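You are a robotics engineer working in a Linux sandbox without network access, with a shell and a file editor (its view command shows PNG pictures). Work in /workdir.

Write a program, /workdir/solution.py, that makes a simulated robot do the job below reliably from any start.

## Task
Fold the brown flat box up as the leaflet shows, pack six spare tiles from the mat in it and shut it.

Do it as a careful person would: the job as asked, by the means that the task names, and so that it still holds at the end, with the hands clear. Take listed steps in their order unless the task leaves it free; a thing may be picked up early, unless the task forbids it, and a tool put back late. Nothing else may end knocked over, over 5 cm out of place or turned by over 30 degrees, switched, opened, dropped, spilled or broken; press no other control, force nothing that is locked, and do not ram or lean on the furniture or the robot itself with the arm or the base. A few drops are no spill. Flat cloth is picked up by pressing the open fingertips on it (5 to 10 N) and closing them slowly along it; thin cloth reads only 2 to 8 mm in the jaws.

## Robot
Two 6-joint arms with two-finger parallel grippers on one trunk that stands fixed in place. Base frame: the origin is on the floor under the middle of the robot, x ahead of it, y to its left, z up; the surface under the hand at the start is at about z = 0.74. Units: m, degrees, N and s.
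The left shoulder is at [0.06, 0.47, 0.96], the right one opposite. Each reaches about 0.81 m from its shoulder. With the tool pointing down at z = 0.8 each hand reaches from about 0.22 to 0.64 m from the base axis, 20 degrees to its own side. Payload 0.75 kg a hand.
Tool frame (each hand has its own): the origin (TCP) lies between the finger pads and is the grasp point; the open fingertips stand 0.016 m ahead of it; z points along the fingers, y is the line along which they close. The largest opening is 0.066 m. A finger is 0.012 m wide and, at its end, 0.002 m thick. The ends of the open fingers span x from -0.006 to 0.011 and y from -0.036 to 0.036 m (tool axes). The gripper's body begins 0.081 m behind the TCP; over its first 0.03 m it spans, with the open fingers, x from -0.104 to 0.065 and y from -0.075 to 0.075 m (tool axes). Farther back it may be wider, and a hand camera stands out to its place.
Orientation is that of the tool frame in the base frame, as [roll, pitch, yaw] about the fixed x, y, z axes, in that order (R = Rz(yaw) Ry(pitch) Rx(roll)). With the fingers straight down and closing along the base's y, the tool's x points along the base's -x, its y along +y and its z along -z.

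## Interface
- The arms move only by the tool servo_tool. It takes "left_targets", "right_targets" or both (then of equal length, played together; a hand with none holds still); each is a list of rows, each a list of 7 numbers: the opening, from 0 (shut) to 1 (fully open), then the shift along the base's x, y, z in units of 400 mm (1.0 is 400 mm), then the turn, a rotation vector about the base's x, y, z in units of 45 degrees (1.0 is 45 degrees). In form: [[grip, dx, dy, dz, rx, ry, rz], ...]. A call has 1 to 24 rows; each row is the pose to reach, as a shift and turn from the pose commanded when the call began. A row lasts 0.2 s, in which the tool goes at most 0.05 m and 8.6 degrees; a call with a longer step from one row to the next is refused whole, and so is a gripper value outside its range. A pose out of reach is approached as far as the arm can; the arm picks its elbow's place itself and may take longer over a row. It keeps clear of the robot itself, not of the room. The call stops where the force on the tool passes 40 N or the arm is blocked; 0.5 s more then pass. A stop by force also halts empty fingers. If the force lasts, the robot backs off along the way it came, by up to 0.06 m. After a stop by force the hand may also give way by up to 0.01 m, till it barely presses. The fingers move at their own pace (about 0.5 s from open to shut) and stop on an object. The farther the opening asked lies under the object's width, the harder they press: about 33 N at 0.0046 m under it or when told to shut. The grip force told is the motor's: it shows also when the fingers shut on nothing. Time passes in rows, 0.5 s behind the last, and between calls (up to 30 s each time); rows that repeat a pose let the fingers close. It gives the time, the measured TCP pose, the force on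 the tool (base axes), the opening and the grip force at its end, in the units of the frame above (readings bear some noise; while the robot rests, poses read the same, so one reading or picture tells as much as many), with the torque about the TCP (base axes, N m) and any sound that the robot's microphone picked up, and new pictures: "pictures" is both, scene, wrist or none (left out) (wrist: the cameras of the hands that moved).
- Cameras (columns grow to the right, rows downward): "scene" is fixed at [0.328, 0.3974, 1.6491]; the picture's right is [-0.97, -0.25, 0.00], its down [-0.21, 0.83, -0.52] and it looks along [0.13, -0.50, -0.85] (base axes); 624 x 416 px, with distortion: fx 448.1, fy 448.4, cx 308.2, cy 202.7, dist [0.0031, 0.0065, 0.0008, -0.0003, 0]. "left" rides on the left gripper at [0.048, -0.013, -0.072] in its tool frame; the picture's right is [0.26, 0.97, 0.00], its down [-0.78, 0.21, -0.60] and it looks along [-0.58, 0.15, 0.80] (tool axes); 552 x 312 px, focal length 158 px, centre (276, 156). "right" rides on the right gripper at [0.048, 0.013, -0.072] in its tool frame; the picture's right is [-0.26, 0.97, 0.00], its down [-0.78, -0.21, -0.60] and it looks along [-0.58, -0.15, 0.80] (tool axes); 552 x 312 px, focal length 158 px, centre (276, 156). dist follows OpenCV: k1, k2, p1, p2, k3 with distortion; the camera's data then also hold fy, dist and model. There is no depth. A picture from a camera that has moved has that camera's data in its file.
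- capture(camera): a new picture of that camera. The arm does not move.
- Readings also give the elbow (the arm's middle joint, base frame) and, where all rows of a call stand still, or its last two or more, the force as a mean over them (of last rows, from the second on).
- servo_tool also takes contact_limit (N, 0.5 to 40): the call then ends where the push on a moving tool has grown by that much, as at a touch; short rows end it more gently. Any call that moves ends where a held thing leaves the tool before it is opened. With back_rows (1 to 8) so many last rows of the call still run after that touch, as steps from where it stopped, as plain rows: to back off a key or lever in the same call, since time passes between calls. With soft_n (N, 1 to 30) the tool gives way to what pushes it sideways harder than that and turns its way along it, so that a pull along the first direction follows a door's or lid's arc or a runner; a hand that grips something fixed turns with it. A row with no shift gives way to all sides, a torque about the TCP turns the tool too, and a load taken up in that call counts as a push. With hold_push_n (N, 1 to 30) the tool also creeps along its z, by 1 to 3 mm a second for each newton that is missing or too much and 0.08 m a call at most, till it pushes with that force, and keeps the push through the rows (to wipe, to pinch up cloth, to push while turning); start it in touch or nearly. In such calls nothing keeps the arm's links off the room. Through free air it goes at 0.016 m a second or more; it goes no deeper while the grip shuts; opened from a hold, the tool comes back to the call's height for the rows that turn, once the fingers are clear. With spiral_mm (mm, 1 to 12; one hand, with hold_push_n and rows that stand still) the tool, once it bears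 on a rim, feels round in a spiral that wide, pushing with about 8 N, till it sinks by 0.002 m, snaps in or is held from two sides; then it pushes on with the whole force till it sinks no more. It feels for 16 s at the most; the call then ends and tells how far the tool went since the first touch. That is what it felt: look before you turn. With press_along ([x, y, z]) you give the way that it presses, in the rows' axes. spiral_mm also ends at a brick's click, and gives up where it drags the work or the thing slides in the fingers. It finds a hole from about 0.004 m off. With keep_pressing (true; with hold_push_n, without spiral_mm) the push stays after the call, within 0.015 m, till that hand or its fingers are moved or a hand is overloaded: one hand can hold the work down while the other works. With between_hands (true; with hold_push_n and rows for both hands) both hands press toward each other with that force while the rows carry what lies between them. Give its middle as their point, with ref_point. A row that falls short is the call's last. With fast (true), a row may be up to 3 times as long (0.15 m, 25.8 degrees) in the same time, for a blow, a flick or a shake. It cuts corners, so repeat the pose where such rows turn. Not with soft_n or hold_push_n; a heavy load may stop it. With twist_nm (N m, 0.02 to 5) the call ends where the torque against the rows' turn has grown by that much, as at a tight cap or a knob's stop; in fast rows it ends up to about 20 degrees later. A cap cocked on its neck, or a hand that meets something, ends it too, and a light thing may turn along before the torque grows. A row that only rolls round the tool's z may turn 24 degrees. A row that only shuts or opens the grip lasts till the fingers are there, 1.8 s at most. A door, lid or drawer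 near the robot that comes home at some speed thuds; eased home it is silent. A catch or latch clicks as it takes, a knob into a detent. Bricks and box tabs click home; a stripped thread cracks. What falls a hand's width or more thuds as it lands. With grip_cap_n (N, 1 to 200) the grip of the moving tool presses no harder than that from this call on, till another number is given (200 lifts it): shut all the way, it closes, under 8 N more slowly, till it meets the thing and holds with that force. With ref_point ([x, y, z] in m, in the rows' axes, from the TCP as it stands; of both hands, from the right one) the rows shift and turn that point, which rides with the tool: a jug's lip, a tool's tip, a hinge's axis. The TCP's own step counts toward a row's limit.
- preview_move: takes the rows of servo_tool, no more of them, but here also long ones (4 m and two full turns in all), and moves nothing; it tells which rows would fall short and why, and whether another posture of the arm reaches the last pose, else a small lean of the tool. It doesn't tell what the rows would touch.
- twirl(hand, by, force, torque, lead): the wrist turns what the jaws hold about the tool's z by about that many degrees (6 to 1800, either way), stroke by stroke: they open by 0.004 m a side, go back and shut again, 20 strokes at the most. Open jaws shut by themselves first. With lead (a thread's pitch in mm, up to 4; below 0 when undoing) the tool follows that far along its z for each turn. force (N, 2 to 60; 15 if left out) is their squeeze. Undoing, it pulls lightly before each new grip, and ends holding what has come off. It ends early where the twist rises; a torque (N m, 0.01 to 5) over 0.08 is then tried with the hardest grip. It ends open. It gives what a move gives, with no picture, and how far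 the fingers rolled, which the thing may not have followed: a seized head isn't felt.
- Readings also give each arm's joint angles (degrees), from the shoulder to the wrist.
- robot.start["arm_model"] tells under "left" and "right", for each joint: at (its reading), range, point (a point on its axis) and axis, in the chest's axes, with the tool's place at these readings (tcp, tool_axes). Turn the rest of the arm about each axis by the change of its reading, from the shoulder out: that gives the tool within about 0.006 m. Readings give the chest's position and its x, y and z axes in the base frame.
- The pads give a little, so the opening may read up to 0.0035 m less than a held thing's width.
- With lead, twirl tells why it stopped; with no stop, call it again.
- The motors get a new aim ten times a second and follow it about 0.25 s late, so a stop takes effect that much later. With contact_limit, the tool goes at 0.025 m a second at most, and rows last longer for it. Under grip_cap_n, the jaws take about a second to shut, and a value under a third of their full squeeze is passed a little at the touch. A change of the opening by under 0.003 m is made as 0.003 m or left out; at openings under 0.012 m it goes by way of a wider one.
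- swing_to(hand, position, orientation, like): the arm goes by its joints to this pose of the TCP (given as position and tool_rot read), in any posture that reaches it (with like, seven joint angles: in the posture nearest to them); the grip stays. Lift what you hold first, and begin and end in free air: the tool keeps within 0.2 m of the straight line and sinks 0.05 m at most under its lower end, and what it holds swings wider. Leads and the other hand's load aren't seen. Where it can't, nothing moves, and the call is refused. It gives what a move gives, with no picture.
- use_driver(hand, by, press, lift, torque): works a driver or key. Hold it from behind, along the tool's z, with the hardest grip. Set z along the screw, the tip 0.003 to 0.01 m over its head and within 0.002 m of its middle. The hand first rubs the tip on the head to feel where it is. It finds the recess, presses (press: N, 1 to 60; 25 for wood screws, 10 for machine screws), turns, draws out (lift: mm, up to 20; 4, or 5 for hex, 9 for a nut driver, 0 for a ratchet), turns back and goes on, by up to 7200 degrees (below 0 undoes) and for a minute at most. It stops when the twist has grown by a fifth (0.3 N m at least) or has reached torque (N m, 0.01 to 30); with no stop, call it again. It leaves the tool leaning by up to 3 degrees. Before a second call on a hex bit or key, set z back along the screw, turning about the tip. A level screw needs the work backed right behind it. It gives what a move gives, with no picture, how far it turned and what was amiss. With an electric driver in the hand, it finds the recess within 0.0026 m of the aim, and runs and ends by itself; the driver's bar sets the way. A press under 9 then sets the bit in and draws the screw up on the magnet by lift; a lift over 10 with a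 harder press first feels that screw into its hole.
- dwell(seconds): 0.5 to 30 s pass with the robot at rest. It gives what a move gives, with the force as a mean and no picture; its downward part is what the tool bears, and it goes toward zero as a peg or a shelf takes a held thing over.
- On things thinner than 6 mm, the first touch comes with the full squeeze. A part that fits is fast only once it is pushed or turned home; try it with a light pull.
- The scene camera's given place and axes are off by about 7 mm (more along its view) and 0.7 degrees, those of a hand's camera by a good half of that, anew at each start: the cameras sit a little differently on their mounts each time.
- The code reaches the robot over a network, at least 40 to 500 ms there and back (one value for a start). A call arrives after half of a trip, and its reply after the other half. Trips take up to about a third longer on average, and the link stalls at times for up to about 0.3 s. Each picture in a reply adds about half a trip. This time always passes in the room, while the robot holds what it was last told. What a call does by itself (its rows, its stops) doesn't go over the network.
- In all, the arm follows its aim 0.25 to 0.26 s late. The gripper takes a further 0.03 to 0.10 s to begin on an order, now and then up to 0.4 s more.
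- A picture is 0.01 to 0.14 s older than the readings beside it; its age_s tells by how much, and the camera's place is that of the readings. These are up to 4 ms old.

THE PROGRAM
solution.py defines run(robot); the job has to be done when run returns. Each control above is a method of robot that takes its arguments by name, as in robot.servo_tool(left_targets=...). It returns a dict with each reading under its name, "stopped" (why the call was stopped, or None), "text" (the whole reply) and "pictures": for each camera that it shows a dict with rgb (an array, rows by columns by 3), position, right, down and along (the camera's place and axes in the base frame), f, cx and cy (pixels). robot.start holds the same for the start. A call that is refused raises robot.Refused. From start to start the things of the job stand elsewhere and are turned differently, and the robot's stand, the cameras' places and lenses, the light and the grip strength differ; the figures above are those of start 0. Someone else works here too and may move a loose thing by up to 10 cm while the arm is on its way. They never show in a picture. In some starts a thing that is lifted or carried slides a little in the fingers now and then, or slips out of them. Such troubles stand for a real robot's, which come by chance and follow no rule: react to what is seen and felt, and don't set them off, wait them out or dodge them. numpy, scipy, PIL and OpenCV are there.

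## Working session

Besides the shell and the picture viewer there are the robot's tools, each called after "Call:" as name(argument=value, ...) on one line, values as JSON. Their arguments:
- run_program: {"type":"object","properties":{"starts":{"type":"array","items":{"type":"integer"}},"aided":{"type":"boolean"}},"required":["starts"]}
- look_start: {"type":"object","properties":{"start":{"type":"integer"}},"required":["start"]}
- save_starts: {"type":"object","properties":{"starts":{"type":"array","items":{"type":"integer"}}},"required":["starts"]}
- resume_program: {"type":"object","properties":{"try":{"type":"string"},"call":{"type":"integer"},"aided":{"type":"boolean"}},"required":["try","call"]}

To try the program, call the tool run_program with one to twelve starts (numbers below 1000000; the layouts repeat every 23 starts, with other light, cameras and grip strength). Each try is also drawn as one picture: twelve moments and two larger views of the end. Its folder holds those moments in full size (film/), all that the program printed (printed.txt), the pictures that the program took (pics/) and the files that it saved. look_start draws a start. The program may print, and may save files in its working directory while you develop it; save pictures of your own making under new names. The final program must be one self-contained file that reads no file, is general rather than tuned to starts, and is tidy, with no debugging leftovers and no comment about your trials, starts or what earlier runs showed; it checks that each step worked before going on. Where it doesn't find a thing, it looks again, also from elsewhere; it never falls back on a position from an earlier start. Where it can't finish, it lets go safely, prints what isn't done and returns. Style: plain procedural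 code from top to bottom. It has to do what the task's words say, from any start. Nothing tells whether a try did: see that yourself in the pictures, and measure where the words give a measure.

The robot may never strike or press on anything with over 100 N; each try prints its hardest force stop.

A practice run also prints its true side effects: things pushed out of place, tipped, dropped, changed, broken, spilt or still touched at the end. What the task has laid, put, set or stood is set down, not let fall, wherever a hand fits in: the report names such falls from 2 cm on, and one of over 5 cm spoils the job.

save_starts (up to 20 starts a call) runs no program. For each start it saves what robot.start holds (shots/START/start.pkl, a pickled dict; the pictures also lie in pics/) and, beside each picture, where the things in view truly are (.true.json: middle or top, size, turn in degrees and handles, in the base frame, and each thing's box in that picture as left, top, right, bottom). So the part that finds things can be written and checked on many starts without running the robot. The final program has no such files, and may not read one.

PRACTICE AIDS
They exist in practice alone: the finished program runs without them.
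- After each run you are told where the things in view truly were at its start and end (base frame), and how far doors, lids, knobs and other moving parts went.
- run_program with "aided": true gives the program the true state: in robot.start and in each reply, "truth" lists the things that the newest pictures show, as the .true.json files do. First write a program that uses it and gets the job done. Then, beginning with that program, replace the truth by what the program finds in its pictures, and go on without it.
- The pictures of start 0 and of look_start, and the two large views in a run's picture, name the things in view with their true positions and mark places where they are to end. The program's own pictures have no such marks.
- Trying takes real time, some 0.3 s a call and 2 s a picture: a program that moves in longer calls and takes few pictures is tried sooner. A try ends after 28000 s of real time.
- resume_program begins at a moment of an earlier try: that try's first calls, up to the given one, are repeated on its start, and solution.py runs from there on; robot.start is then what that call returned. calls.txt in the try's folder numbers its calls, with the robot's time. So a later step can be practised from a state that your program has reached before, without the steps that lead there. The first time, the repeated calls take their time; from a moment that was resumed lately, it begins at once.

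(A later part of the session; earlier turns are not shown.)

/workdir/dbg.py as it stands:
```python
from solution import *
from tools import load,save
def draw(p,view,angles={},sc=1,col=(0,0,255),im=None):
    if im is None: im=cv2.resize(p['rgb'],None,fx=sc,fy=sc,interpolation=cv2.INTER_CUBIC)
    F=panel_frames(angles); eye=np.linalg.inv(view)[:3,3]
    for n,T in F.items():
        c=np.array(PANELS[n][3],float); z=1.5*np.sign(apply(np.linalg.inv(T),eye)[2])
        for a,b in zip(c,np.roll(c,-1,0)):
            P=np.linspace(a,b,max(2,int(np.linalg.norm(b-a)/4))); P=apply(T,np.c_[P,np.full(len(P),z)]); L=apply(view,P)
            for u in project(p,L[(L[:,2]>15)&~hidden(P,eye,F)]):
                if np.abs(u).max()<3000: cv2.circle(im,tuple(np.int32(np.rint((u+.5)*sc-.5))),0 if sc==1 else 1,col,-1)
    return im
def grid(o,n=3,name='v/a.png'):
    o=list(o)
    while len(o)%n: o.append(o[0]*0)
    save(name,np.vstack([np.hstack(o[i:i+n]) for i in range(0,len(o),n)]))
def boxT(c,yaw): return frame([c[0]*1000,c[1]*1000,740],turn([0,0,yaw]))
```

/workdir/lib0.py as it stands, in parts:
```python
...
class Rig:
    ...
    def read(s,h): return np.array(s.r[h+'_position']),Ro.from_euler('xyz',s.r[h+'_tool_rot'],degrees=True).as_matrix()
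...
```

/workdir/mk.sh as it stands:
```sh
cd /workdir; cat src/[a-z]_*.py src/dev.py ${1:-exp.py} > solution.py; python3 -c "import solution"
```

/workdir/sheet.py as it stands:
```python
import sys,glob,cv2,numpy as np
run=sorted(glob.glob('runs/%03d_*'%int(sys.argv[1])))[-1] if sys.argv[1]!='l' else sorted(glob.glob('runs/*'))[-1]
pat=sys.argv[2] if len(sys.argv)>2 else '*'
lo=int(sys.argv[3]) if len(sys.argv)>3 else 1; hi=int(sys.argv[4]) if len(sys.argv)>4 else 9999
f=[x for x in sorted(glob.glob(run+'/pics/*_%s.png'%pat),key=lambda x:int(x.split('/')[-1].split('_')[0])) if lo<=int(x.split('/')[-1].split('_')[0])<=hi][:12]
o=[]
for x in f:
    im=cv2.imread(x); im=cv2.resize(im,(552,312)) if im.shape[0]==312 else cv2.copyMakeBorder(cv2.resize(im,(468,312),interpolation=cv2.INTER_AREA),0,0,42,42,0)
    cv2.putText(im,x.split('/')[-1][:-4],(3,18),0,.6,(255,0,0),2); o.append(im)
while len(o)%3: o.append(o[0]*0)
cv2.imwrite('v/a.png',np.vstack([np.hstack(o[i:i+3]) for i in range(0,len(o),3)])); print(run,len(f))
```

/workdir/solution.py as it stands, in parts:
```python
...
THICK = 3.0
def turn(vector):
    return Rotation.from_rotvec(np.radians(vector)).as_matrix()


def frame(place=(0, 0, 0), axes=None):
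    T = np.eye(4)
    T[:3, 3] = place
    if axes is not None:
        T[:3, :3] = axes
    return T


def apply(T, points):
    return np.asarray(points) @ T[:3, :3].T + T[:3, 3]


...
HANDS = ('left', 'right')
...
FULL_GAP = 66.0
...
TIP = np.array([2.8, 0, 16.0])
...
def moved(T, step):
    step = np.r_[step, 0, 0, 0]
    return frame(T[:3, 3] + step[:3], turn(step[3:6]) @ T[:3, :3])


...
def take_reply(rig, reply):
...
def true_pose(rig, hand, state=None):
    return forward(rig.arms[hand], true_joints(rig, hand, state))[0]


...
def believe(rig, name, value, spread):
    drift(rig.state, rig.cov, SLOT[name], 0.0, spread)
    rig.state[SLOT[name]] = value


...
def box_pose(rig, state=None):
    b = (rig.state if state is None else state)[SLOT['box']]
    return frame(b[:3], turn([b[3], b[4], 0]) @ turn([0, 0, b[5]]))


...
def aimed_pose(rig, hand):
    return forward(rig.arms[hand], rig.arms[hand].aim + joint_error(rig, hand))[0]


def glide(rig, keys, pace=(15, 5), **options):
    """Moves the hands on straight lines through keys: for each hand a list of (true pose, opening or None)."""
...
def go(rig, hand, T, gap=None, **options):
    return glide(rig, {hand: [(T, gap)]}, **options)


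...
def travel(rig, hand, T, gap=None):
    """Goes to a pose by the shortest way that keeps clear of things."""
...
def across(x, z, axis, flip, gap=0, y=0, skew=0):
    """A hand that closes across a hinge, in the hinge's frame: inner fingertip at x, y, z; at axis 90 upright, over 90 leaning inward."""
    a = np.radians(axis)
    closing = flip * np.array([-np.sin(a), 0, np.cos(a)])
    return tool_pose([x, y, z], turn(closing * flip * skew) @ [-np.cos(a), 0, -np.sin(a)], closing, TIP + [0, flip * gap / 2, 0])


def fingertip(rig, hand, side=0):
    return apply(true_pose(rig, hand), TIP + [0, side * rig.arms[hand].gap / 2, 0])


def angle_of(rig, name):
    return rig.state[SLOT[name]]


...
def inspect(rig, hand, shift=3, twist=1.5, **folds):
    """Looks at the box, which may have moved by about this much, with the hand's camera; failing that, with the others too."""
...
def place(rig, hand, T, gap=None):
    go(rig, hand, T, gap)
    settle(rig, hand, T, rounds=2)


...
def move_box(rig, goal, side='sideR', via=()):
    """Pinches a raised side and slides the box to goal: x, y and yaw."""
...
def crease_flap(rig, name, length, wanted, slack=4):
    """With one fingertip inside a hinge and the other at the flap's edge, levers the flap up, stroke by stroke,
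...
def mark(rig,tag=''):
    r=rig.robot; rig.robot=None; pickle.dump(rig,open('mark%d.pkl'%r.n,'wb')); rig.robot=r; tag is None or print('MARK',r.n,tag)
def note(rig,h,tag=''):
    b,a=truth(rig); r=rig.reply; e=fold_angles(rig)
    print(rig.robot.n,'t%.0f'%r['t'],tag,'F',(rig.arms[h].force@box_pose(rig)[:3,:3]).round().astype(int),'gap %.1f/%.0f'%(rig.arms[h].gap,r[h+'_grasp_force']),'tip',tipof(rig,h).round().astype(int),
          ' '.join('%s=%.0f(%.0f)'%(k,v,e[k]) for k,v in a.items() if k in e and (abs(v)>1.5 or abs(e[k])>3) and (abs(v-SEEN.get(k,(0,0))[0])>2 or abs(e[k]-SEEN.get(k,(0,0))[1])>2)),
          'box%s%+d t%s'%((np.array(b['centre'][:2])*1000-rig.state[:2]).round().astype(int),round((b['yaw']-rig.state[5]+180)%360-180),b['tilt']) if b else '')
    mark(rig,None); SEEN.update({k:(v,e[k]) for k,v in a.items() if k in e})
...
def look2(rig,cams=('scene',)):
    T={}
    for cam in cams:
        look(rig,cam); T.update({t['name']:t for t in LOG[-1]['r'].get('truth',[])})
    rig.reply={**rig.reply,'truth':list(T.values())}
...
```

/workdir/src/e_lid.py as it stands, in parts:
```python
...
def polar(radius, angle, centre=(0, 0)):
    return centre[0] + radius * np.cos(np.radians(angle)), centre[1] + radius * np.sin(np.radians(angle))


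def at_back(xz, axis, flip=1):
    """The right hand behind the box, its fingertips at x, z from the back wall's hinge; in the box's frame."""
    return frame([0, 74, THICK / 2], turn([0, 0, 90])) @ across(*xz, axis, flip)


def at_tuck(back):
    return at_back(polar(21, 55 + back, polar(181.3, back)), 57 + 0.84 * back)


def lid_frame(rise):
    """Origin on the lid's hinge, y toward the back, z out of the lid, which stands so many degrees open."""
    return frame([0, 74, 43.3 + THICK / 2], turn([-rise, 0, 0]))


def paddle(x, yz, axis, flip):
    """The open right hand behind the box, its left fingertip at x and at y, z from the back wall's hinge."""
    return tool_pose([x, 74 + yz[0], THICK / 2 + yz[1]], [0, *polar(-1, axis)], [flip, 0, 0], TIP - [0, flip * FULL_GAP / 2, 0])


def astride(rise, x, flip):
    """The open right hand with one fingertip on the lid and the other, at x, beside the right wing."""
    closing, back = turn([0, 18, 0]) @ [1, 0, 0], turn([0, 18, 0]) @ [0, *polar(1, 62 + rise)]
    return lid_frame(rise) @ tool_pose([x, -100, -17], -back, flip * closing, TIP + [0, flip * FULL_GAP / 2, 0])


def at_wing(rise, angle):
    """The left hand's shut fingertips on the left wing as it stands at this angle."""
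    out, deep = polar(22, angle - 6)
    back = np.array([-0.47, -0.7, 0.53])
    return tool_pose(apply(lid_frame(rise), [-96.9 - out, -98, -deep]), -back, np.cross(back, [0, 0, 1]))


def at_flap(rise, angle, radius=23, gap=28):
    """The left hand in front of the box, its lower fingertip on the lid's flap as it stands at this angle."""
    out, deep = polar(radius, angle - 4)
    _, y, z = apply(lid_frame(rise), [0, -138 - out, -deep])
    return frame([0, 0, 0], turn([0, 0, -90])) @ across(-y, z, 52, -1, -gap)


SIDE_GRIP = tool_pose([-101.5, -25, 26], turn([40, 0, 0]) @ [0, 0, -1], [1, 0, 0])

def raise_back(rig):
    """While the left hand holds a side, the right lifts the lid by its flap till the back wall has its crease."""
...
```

View /workdir/v/a.png

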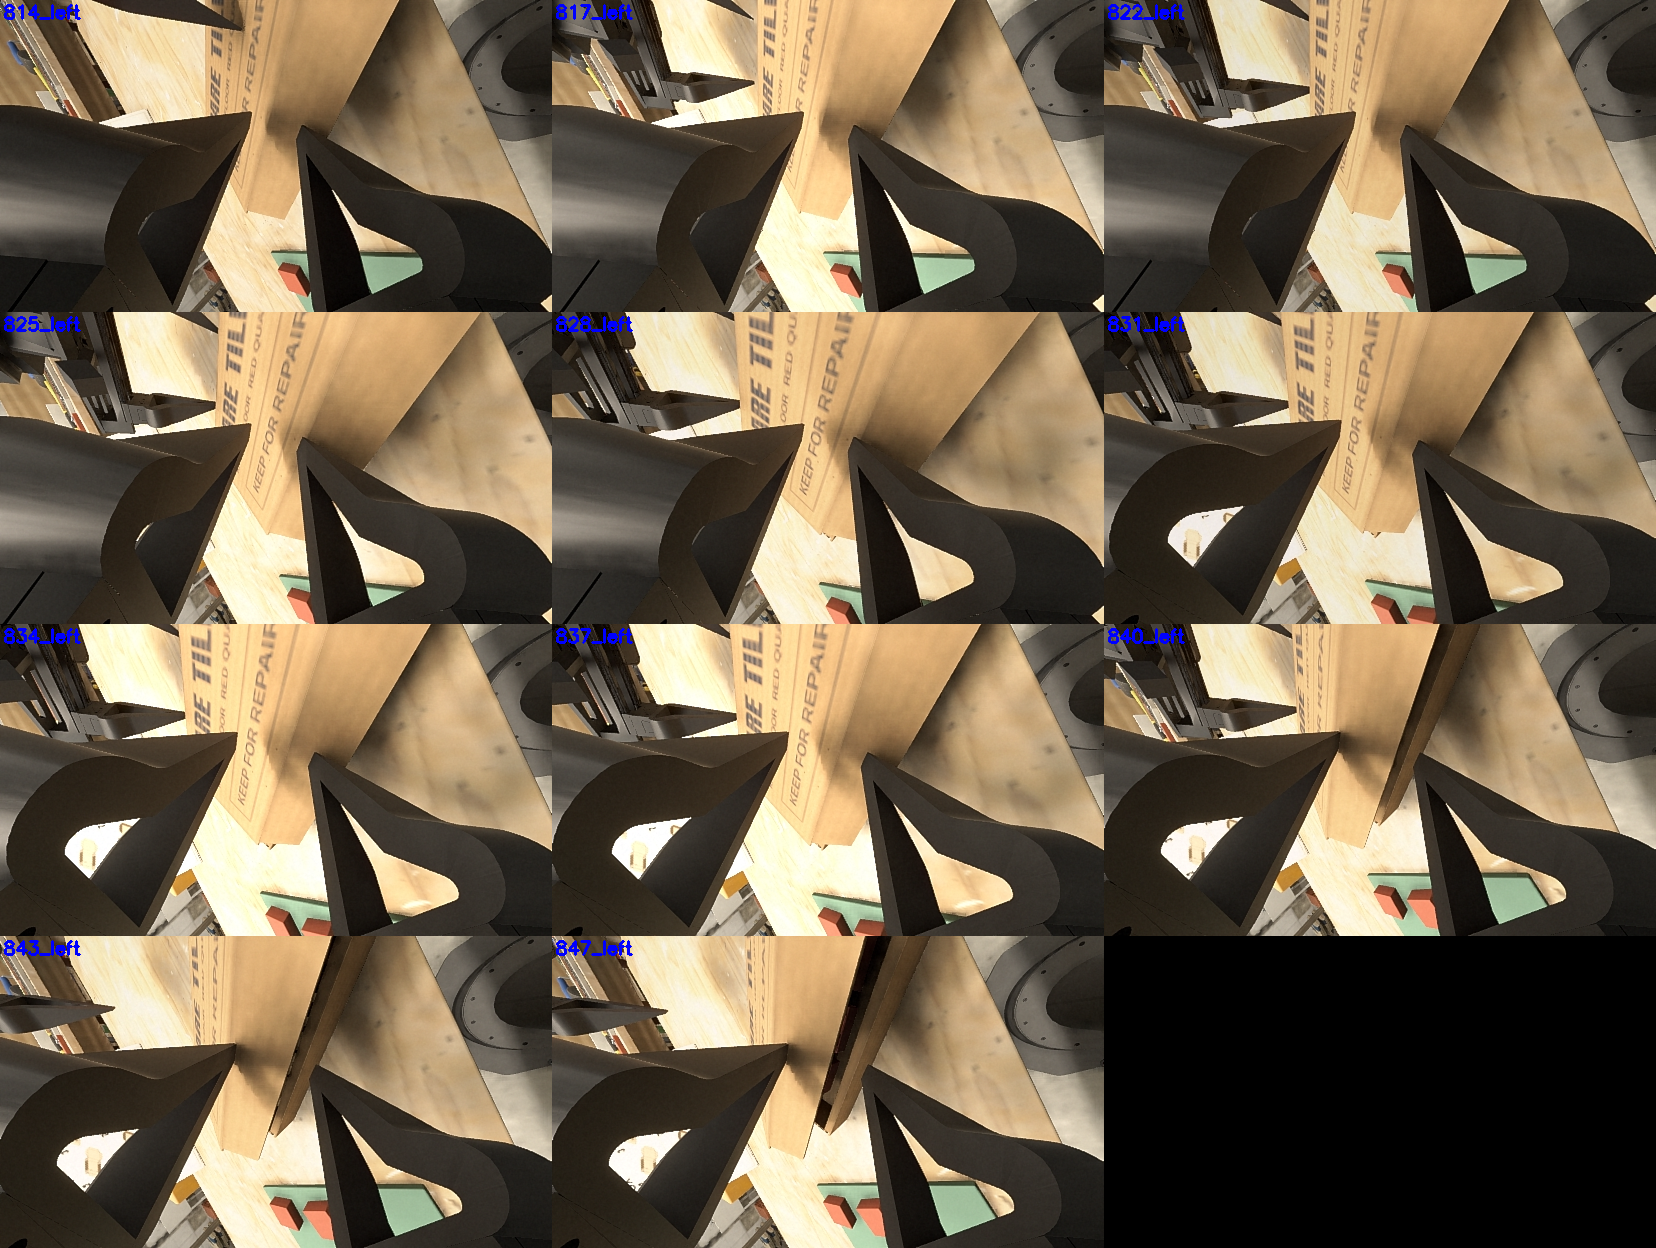

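View /workdir/runs/069_start12/film.png

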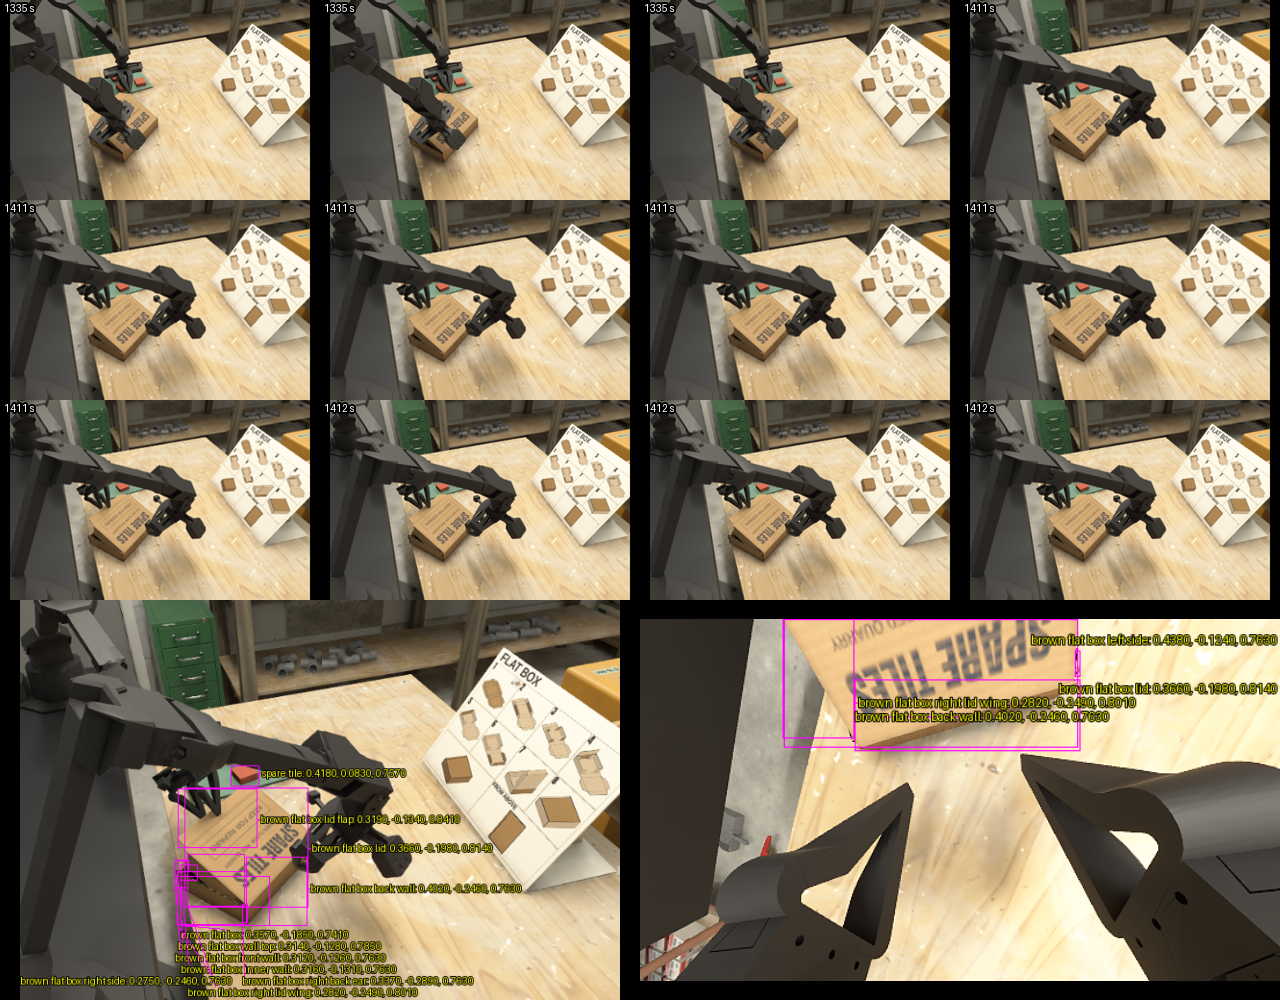

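```bash
cd /workdir
sed -n '/^RESUME=(/,$p' runs/060_start12/solution.py; sed -n '/^RESUME=(/,$p' runs/059_start12/solution.py
python3 - <<'EOF'
s=open('/workdir/src/e_lid.py').read()
a=s.index('def at_flap'); b=s.index('SIDE_GRIP =')
s=s[:a]+'''def at_flap(y, z, gap):
    """The left hand in front of the box, its upper fingertip at y, z."""
    return frame(axes=turn([0, 0, -90])) @ across(-y, z, 61, -1, gap), gap


def on_lid(rise, inset, lift=0):
    """The left hand with its upper fingertip on the lid, this far from the flap, and the lower one before the flap."""
    return at_flap(*apply(lid_frame(rise), [0, inset - 138, THICK / 2 + lift])[1:], 31)


'''+s[b:]
s=s.replace('''def at_tuck(back):
    return at_back(polar(21, 55 + back, polar(181.3, back)), 57 + 0.84 * back)''','''def at_tuck(back):
    return at_back(polar(21, 65 + back, polar(181.3, back)), 65 + 0.78 * back)''')
s+='''

def insist(rig, goals, extra, within=2.5):
    """Against a light load: commands the hands beyond their goals till the fingertips are there."""
    for _ in range(6):
        glide(rig, {hand: [(moved(T, extra[hand]), None)] for hand, T in goals.items()}, pace=(4, 4))
        misses = {hand: apply(T, TIP) - fingertip(rig, hand) for hand, T in goals.items()}
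        print('   miss', {k: v@box_pose(rig)[:3,:3] for k,v in misses.items()})
        if max(np.linalg.norm(miss) for miss in misses.values()) < within:
            return True
        for hand, miss in misses.items():
            extra[hand] = np.clip(extra[hand] + miss, -22, 22)
    return False


def lean_lid(rig, flip):
    """The right hand gets under the lid and pushes it over till the wings hang just above the sides."""
    B, back = box_pose(rig), angle_of(rig, 'back')
    spots = [(polar(r, a), axis) for r, a, axis in ((250, back, 75), (218, back - 10, 55), (172, back - 6, 55), (165, 55, 55), (158, 70, 55), (155, 88, 55))]
    spots += [(polar(105, 177 - rise, (0, 43.3)), 62) for rise in (75, 62)]
    travel(rig, 'right', B @ paddle(70, *spots[0], flip), FULL_GAP)
    glide(rig, {'right': [(B @ paddle(70, *spot, flip), FULL_GAP) for spot in spots[1:]] + [(B @ astride(49, 134, flip), FULL_GAP)]}, pace=(9, 4))
    go(rig, 'left', true_pose(rig, 'left'), 30, rest=3)
    go(rig, 'left', aimed_pose(rig, 'left') @ frame([0, 0, -60]))
    believe(rig, 'back', 90.5, 0.5)
    believe(rig, 'lid', 38, 3)
    inspect(rig, 'left', 5, 2)
    look2(rig, ['left', 'right']); note(rig, 'right', 'leaned')


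def tuck_wings(rig, flip):
    """Both hands press the wings in and lead them down between the sides."""
    B = box_pose(rig)
    travel(rig, 'left', B @ at_wing(51, 15), 0)
    glide(rig, {'left': [(B @ at_wing(51, angle), 0) for angle in (45, 70, 98)], 'right': [(B @ astride(49, x, flip), FULL_GAP) for x in (118, 106, 96)]}, pace=(5, 4))
    extra = {hand: np.zeros(3) for hand in HANDS}
    insist(rig, {'left': B @ at_wing(51, 98), 'right': B @ astride(49, 96, flip)}, extra)
    look2(rig, ['left', 'right']); note(rig, 'left', 'wings in')
    glide(rig, {'left': [(moved(B @ at_wing(rise + 2, 98), part * extra['left']), 0) for rise, part in ((42, 0.8), (33, 0.5))],
                'right': [(moved(B @ astride(rise, 96, flip), extra['right']), FULL_GAP) for rise in (42, 33)]}, pace=(4, 4))
    look2(rig, ['left', 'right']); note(rig, 'left', 'e33')
    glide(rig, {'left': [(moved(B @ at_wing(35, 30), B[:3, :3] @ [-15, -10, 0]), 0)], 'right': [(B @ astride(27, 104, flip), FULL_GAP)]}, pace=(6, 4))
    go(rig, 'right', B @ astride(19, 106, flip), pace=(4, 4))
    for name, (angle, spread) in dict(lid=(69, 3), wingL=(87, 0.01), wingR=(87, 0.01)).items():
        believe(rig, name, angle, spread)
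    look2(rig, ['left', 'right']); note(rig, 'left', 'e19')


def tuck_flap(rig, flip):
    """The left hand takes over the lid, the right backs the box up; the left pushes the flap in and presses the lid home."""
    pose = lambda key: (box_pose(rig) @ key[0], key[1])
    travel(rig, 'left', *pose(on_lid(20, -25, 40)))
    inspect(rig, 'left', 5, 2, tuck=4)
    B = box_pose(rig)
    place(rig, 'left', *pose(on_lid(20, 6, 16)))
    glide(rig, {'left': [pose(on_lid(20, inset)) for inset in (8, 14)]}, pace=(4, 4))
    look2(rig, ['left', 'right']); note(rig, 'left', 'left on')
    behind = lambda y, z: B @ paddle(-33, (y, z), 62, flip)
    glide(rig, {'right': [(T, FULL_GAP) for T in (B @ astride(19, 112, flip), moved(B @ astride(19, 112, flip), [0, 0, 25]), behind(40, 90), behind(28, 30))]})
    place(rig, 'right', behind(14, 30))
    go(rig, 'right', behind(4, 30), pace=(4, 4))
    look2(rig, ['left', 'right']); note(rig, 'right', 'backstop')
    extra = {'left': np.zeros(3)}
    for rise, inset in ((20, 23), (15, 25), (10.5, 25)):
        insist(rig, {'left': pose(on_lid(rise, inset))[0]}, extra, 2)
        look2(rig, ['left', 'right']); note(rig, 'left', 'e%d' % rise)
    glide(rig, {'left': [pose(at_flap(*key)) for key in ((-51, 69, 31), (-51, 62, 46))]}, pace=(4, 4))
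    look2(rig, ['left', 'right']); note(rig, 'left', 'shifted')
    go(rig, 'left', *pose(at_flap(-51, 46, 46)), pace=(4, 4), push={'left': ([0, 0, -6], TIP)}, rest=2)
    look2(rig, ['left', 'right']); note(rig, 'left', 'pressed')
    go(rig, 'left', *pose(at_flap(-53, 62, 46)), pace=(3, 4))
    go(rig, 'left', *pose(at_flap(-75, 120, 46)))
    look2(rig, ['left', 'right']); note(rig, 'left', 'released')
    glide(rig, {'right': [(behind(30, 32), FULL_GAP), (behind(50, 100), FULL_GAP)]})
    look2(rig, ['left', 'right']); note(rig, 'left', 'clear')
'''
open('/workdir/src/e_lid.py','w').write(s)
EOF
cat > exp.py <<'EOF'
RESUME=('058',405)
def experiment(rig):
    move_box(rig,(368,-195,216))
    crease_flap(rig,'wingR',33.1,45,8); move_box(rig,(368,-195,216))
    crease_flap(rig,'wingL',33.1,45,8); move_box(rig,(368,-195,216))
    crease_flap(rig,'tuck',34.2,68,5); move_box(rig,(352,-168,222)); mark(rig,'creased')
    raise_back(rig); lean_lid(rig,-1); tuck_wings(rig,-1); tuck_flap(rig,-1)
    take_reply(rig,rig.robot.dwell(seconds=20)); look2(rig,('left','right')); note(rig,'left','later')
EOF
sh mk.sh
```

```text
RESUME=('058',516)
def experiment(rig):
    crease_flap(rig,'tuck',34.2,45,8); mark(rig,'flaps')
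    move_box(rig,(368,-195,216))
    pack_tiles(rig); mark(rig,'tiles')
RESUME=('058',516)
def experiment(rig):
    name,length='tuck',34.2; arm=rig.arms['right']
    stance = easiest(rig, 'right', [(flip, skew) for skew in (0, 20, -20) for flip in CAMERA_SIDE], lambda s: lever_path(hinge_frame(rig, name), s))
    pose = lambda inset, z, axis=90: hinge_frame(rig, name) @ across(-inset, z, axis, stance[0], FULL_GAP)
    travel(rig, 'right', pose(12, 70), FULL_GAP); inspect(rig, 'right')
    def step(tool,axis,gap,asked,**o):
        flip=stance[0]
        glide(rig,{'right':[(tool.hinge@across(-tool.inset,1.5,axis,flip,gap),asked)]},pace=(5,3),rest=1,push={'right':(tool.push,TIP+[0,flip*arm.gap/2,0])},**o)
        H=np.linalg.inv(tool.hinge); b,a=truth(rig)
        print(rig.robot.n,axis,'F',(arm.force@tool.hinge[:3,:3]).round(),'gap %.1f/%.0f'%(arm.gap,rig.reply['right_grasp_force']),'in',apply(H,fingertip(rig,'right',flip))[[0,2]],'out',apply(H,fingertip(rig,'right',-flip))[[0,2]],'tuck %.1f lid %.1f'%(a.get('tuck',-99),a.get('lid',-99)))
    for inset,fz,ax0,cap in ((12,12,87,13),(22,12,87,13),(22,12,84,13),(22,20,85,18)):
        print('---',inset,fz,ax0,cap)
        place(rig,'right',pose(inset,20,ax0),FULL_GAP); inspect(rig,'right',1,.5); place(rig,'right',pose(inset,7,ax0))
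        tool = SimpleNamespace(hinge=hinge_frame(rig, name), stance=stance, inset=inset,push=np.array([0,0,-fz/2.]))
        step(tool,ax0,66,66,grip_cap_n=8); tool.push=tool.push*2; step(tool,ax0,66,66)
        step(tool,ax0,inset+length,inset+length-8); g=arm.gap
        step(tool,ax0,g-1,g-7,grip_cap_n=cap)
        for ax in (90,93,96,99,102): 
            step(tool,ax,arm.gap-1,g-10)
            if arm.gap<g-9.3: break
        leave_edge(rig,tool,ax); inspect(rig,'right',2,1,tuck=3); note(rig,'right','rest')
        if truth(rig)[1].get('tuck',0)>4: break
```

Call:
resume_program(try="058_start12", call=405, aided=true)

```text
start 12: the program ran to its end; ended at 1139 s after 196 calls; force stops 2, the hardest at 45 N; side effects: tile box lid is still touched; picture: runs/070_start12/film.png
truly, at the start (base frame, m): brown flat box middle [0.406, -0.203, 0.741], turned -130.0 degrees; spare tile middle [0.325, 0.159, 0.757], turned -80.0 degrees; brown flat box inside top [0.408, -0.204, 0.743], turned -130.0 degrees; spare tile middle [0.494, 0.175, 0.757], turned -87.0 degrees; spare tile middle [0.333, 0.075, 0.757], turned -90.0 degrees; spare tile middle [0.418, 0.083, 0.757], turned -77.0 degrees; spare tile middle [0.41, 0.167, 0.757], turned -82.0 degrees; spare tile middle [0.502, 0.092, 0.757], turned -89.0 degrees; brown flat box front wall middle [0.333, -0.141, 0.741], turned to -0.0 degrees (shut 90.0, open 0.0); mat middle [0.414, 0.125, 0.744], turned -84.0 degrees; brown flat box wall top middle [0.314, -0.125, 0.741], turned to -0.0 degrees (shut 90.0, open 0.0); brown flat box inner wall middle [0.295, -0.11, 0.741], turned to 0.0 degrees (shut 90.0, open 0.0); brown flat box right front ear middle [0.252, -0.234, 0.741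], turned to -0.0 degrees (shut 90.0, open 0.0); brown flat box left front ear middle [0.41, -0.046, 0.741], turned to -0.0 degrees (shut 90.0, open 0.0); brown flat box right side middle [0.327, -0.297, 0.741], turned to 0.0 degrees (shut 90.0, open 0.0); brown flat box left side middle [0.485, -0.109, 0.741], turned to 0.0 degrees (shut 90.0, open 0.0)
truly, at the end (base frame, m): brown flat box middle [0.294, -0.056, 0.741], turned -179.0 degrees; spare tile middle [0.325, 0.159, 0.757], turned -80.0 degrees; spare tile middle [0.333, 0.075, 0.757], turned -90.0 degrees; spare tile middle [0.418, 0.083, 0.757], turned -77.0 degrees; spare tile middle [0.41, 0.167, 0.757], turned -82.0 degrees; spare tile middle [0.502, 0.092, 0.757], turned -89.0 degrees; brown flat box lid flap middle [0.297, -0.214, 0.911], turned to 56.3 degrees (shut 90.0, open 0.0); brown flat box lid middle [0.297, -0.191, 0.834], turned to 15.8 degrees (shut 90.0, open 0.0); brown flat box left side middle [0.396, -0.053, 0.763], turned to 89.1 degrees (shut 90.0, open 0.0); brown flat box right lid wing middle [0.188, -0.184, 0.842], turned to 46.3 degrees (shut 90.0, open 0.0); brown flat box left lid wing middle [0.406, -0.18, 0.842], turned to 42.7 degrees (shut 90.0, open 0.0); brown flat box left back ear middle [0.373, -0.127, 0.763], turned to 85.5 degrees (shut 90.0, open 0.0); brown flat box back wall middle [0.296, -0.145, 0.757], turned to 46.8 degrees (shut 90.0, open 0.0); brown flat box wall top middle [0.292, 0.015, 0.785], turned to 89.5 degrees (shut 90.0, open 0.0); brown flat box inner wall middle [0.293, 0.012, 0.763], turned to 89.6 degrees (shut 90.0, open 0.0); mat middle [0.414, 0.125, 0.744], turned -84.0 degrees
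truly, parts that move: brown flat box front wall turns from 90 (shut) to 0 (open) degrees: -0 at the start, -2.4 to 93.1 on the way, 89.3 at the end; brown flat box wall top turns from 90 (shut) to 0 (open) degrees: -0 at the start, -0.1 to 90.1 on the way, 89.5 at the end; brown flat box inner wall turns from 90 (shut) to 0 (open) degrees: 0 at the start, -8.1 to 109.4 on the way, 89.6 at the end; brown flat box right front ear turns from 90 (shut) to 0 (open) degrees: -0 at the start, -11.2 to 158.2 on the way, 89.5 at the end; brown flat box left front ear turns from 90 (shut) to 0 (open) degrees: -0 at the start, -3.7 to 154.1 on the way, 89.5 at the end; brown flat box right side turns from 90 (shut) to 0 (open) degrees: 0 at the start, 0 to 139.7 on the way, 89.4 at the end; brown flat box left side turns from 90 (shut) to 0 (open) degrees: 0 at the start, 0 to 136.2 on the way, 89.1 at the end; brown flat box right back ear turns from 90 (shut) to 0 (open) degrees: 0 at the start, -11.2 to 159 on the way, 85.9 at the end
87   8] wingL=40(20) box[-7 -4]+0 t0
497 t912 lean F [-8  1 14] gap 41.1/6 tip [-96 186  12] wingL=60(20) box[-7 -4]+0 t0
498 t914 lean F [ 0  0 17] gap 36.6/0 tip [-92 186  14] wingL=78(20) box[-7 -4]+0 t0
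499 t916 lean F [-2  0 20] gap 38.4/0 tip [-90 186  19] wingL=80(20) box[-7 -4]+0 t0
503 t923 rest F [ 1  0 -3] gap 66.0/0 tip [-111  185   52] wingL=43(43) box[-6 -2]+0 t0
515 t946 moved F [ 1  1 -2] gap 61.8/0 tip [103  -2  71]  box[-1 -3]+0 t0
525 t967 shut F [-1  3 16] gap 54.6/6 tip [  2 264   1]  box[ 0 -2]+0 t0
527 t971 clamped F [-4 11 22] gap 52.8/17 tip [  2 261   1]  box[-2  2]-1 t0
528 t974 tipped F [-2  8 23] gap 47.1/11 tip [  1 260  10] tuck=29(0) box[-1  4]-1 t0
532 t986 shut F [ 0 -1 19] gap 48.3/9 tip [  2 260   2] tuck=10(0) box[-3  6]-1 t0
533 t988 lean F [-2  8 17] gap 47.4/5 tip [  2 257   7] tuck=25(0) box[-3  8]-1 t0
534 t991 lean F [ 6  2 20] gap 45.0/6 tip [  2 255  12] tuck=39(0) box[-3  9]-2 t0
535 t993 lean F [ 8  3 21] gap 40.8/6 tip [  2 253  16] tuck=51(0) box[-3  9]-2 t0
536 t995 lean F [ 3  6 18] gap 31.8/7 tip [  1 253  17]  box[-4 14]-2 t0
537 t996 lean F [ 5  8 22] gap 31.5/7 tip [  1 253  17]  box[-4 14]-2 t0
541 t1003 rest F [ 1  0 -1] gap 66.0/0 tip [  1 283  53] tuck=28(31) box[0 3]-1 t0
548 t1018 shut F [-4  2 15] gap 49.5/9 tip [  1 260   2]  box[0 3]-1 t0
549 t1020 lean F [-3  4 11] gap 45.3/6 tip [  1 258   7] tuck=46(29) box[0 3]-1 t0
550 t1022 lean F [ 6  0 21] gap 39.9/6 tip [  0 255  11] tuck=66(29) box[0 3]-1 t0
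551 t1024 lean F [ 7 -2 23] gap 28.2/0 tip [  0 248  12] tuck=96(29) box[0 3]-1 t0
552 t1027 lean F [ 6 -2 24] gap 18.0/0 tip [ -1 242  11] tuck=120(29) box[0 3]-1 t0
553 t1028 lean F [ 8  1 27] gap 17.7/0 tip [ -1 242  11]  box[0 3]-1 t0
557 t1035 rest F [ 1  0 -3] gap 65.4/0 tip [  3 269  53] tuck=67(70) box[1 2]-1 t0
   FIX 565 sideR 89 97
565 t1052 moved F [ 0  0 -3] gap 62.1/0 tip [106   0  70] sideR=89(89) box[-6 -7]+0 t0
MARK 565 creased
578 t1083 held F [ 2 -1 16] gap 1.8/34 tip [-103  -24   25] tuck=67(67) box[ 2 -2]+1 t0
582 t1090 pinch F [-2  2  1] gap 2.1/14 tip [  1 264  18]  box[ 0 -2]-1 t0
586 t1098 lifted F [8 3 3] gap 2.4/14 tip [ -1  69 196] tuck=46(66) lid=13(0) bearL=88(83) box[ 0 -1]-1 t0
589 t1106 rest F [ 1  1 -2] gap 40.2/0 tip [ -1 191 182] tuck=56(61) bearL=83(83) box[-2  1]+0 t0
   FIX 595 lid 16 38
   FIX box 595
597 t1125 leaned F [-3 -1  0] gap 66.0/0 tip [ 15 179 119] lid=16(16) bearL=86(83) box[0 0]+0 t0
UNFINISHED the right hand cannot reach the work
MARK 601 end
```

```bash
cd /workdir; grep -n "call\|FIX\|rest\|moved" runs/070_start12/printed.txt | cut -c1-220; tail -22 runs/070_start12/calls.txt | cut -c1-150; ls runs/070_start12/pics | grep png | tail -8; python3 sheet.py l '*' 620 999
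```

```text
1:415 t747 moved F [ 1  0 -4] gap 61.8/0 tip [101  -2  72] sideR=90(88) fearR=90(90) bearR=84(84) rim=89(90) inner=90(90) front=89(90) fearL=90(90) box[ 1 -1]-1 t0
10:439 t794 rest F [-3  2 -2] gap 66.0/0 tip [122 185  56] wingR=28(25) box[ 2 -1]+0 t0
16:454 t824 rest F [-4  2 -2] gap 66.0/0 tip [110 186  56] wingR=46(46) box[ 1 -2]+0 t0
17:461 t837 moved F [ 1  0 -2] gap 61.5/0 tip [102  -3  70] sideR=90(93) box[-2 -4]-1 t0
27:489 t895 rest F [ 1  0 -1] gap 65.7/0 tip [-121  185   56] wingL=21(20) box[-6 -4]+0 t0
33:503 t923 rest F [ 1  0 -3] gap 66.0/0 tip [-111  185   52] wingL=43(43) box[-6 -2]+0 t0
34:515 t946 moved F [ 1  1 -2] gap 61.8/0 tip [103  -2  71]  box[-1 -3]+0 t0
44:541 t1003 rest F [ 1  0 -1] gap 66.0/0 tip [  1 283  53] tuck=28(31) box[0 3]-1 t0
51:557 t1035 rest F [ 1  0 -3] gap 65.4/0 tip [  3 269  53] tuck=67(70) box[1 2]-1 t0
52:   FIX 565 sideR 89 97
53:565 t1052 moved F [ 0  0 -3] gap 62.1/0 tip [106   0  70] sideR=89(89) box[-6 -7]+0 t0
58:589 t1106 rest F [ 1  1 -2] gap 40.2/0 tip [ -1 191 182] tuck=56(61) bearL=83(83) box[-2  1]+0 t0
59:   FIX 595 lid 16 38
60:   FIX box 595
580 1085.4 s servo_tool
581 1086.6 s servo_tool
582 1090.0 s servo_tool
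583 1095.3 s servo_tool
584 1098.1 s servo_tool
585 1098.5 s capture
586 1099.1 s capture
587 1104.5 s servo_tool
588 1106.0 s servo_tool
589 1106.4 s capture
590 1111.3 s servo_tool
591 1116.6 s servo_tool
592 1121.9 s servo_tool
593 1123.6 s servo_tool
594 1125.2 s servo_tool
595 1125.5 s capture
596 1126.2 s capture
597 1126.6 s capture
598 1132.1 s servo_tool
599 1137.0 s servo_tool
600 1138.0 s servo_tool
601 1139.0 s servo_tool
630_left.png
637_right.png
643_left.png
644_right.png
647_right.png
653_left.png
654_left.png
655_right.png
runs/070_start12 10
```

View /workdir/v/a.png

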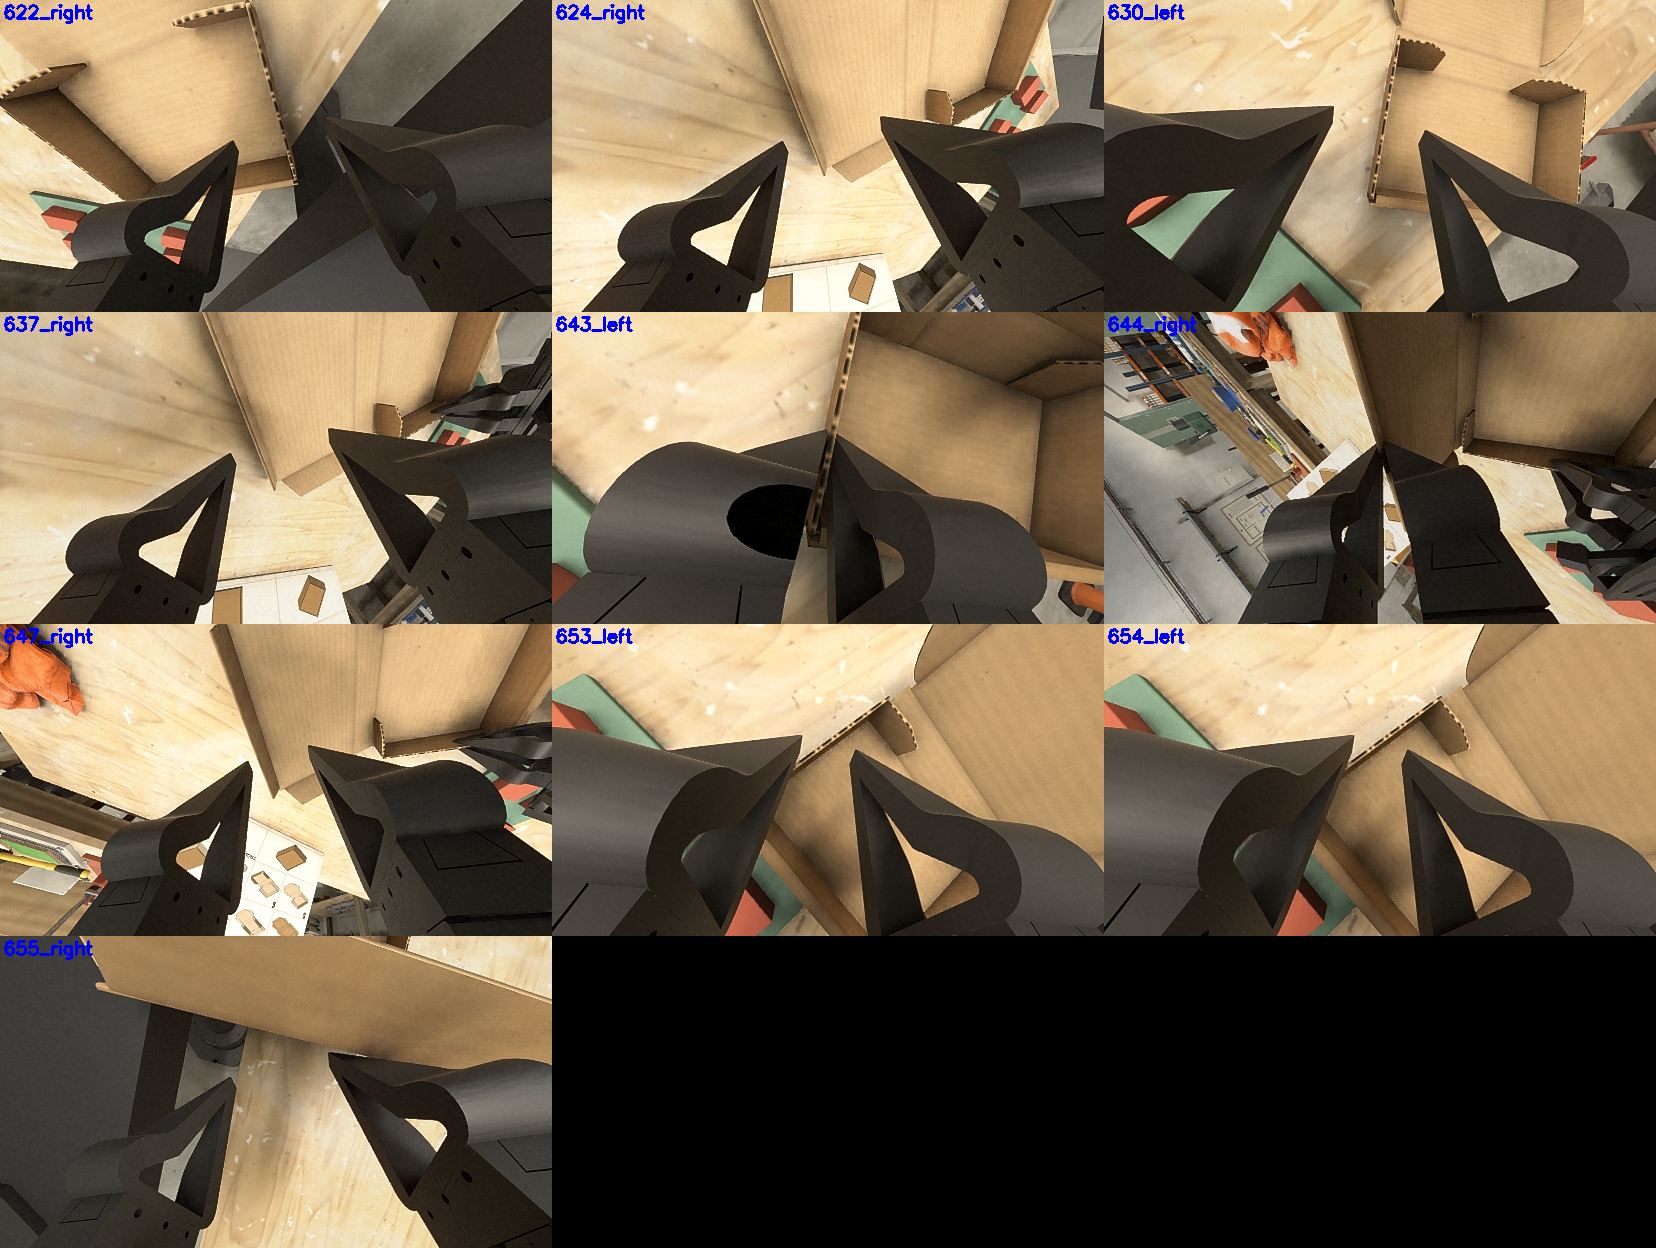

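```bash
cd /workdir
cat t11.py; python3 t11.py
```

```text
from dbg import *
import json,sys
o=[]
for s in range(23):
    p=load('shots/%d/pics/000_scene'%s); th=json.load(open('shots/%d/pics/000_scene.true.json'%s))['things']
    Y,X=np.meshgrid(np.arange(350,-700,-4.),np.arange(900,120,-4.)); P=np.dstack([X,Y,X*0+740])
    im=cv2.remap(p['rgb'],project(p,apply(np.linalg.inv(camera_frame(p)),P)).astype(np.float32),None,cv2.INTER_AREA)
    f=lambda x,y:(int((350-y)/4),int((900-x)/4))
    for spot,col,skip in (((385,-205,212),(0,0,255),()),((365,-160,250),(255,0,255),('sideL','sideR','fearL','fearR','bearL','bearR'))):
        B=flat_pose(spot)
        for n in PANELS:
            if n not in skip: cv2.polylines(im,[np.array([f(*q[:2]) for q in apply(B,np.c_[np.array(PANELS[n][3]),np.zeros(len(PANELS[n][3]))])])],True,col,1)
    cv2.circle(im,f(*apply(flat_pose((385,-205,212)),[0,370,0])[:2]),8,(255,255,0),1)
    cv2.putText(im,str(s),(3,18),0,.6,(255,0,0),2); o.append(im)
grid(o,6)
```

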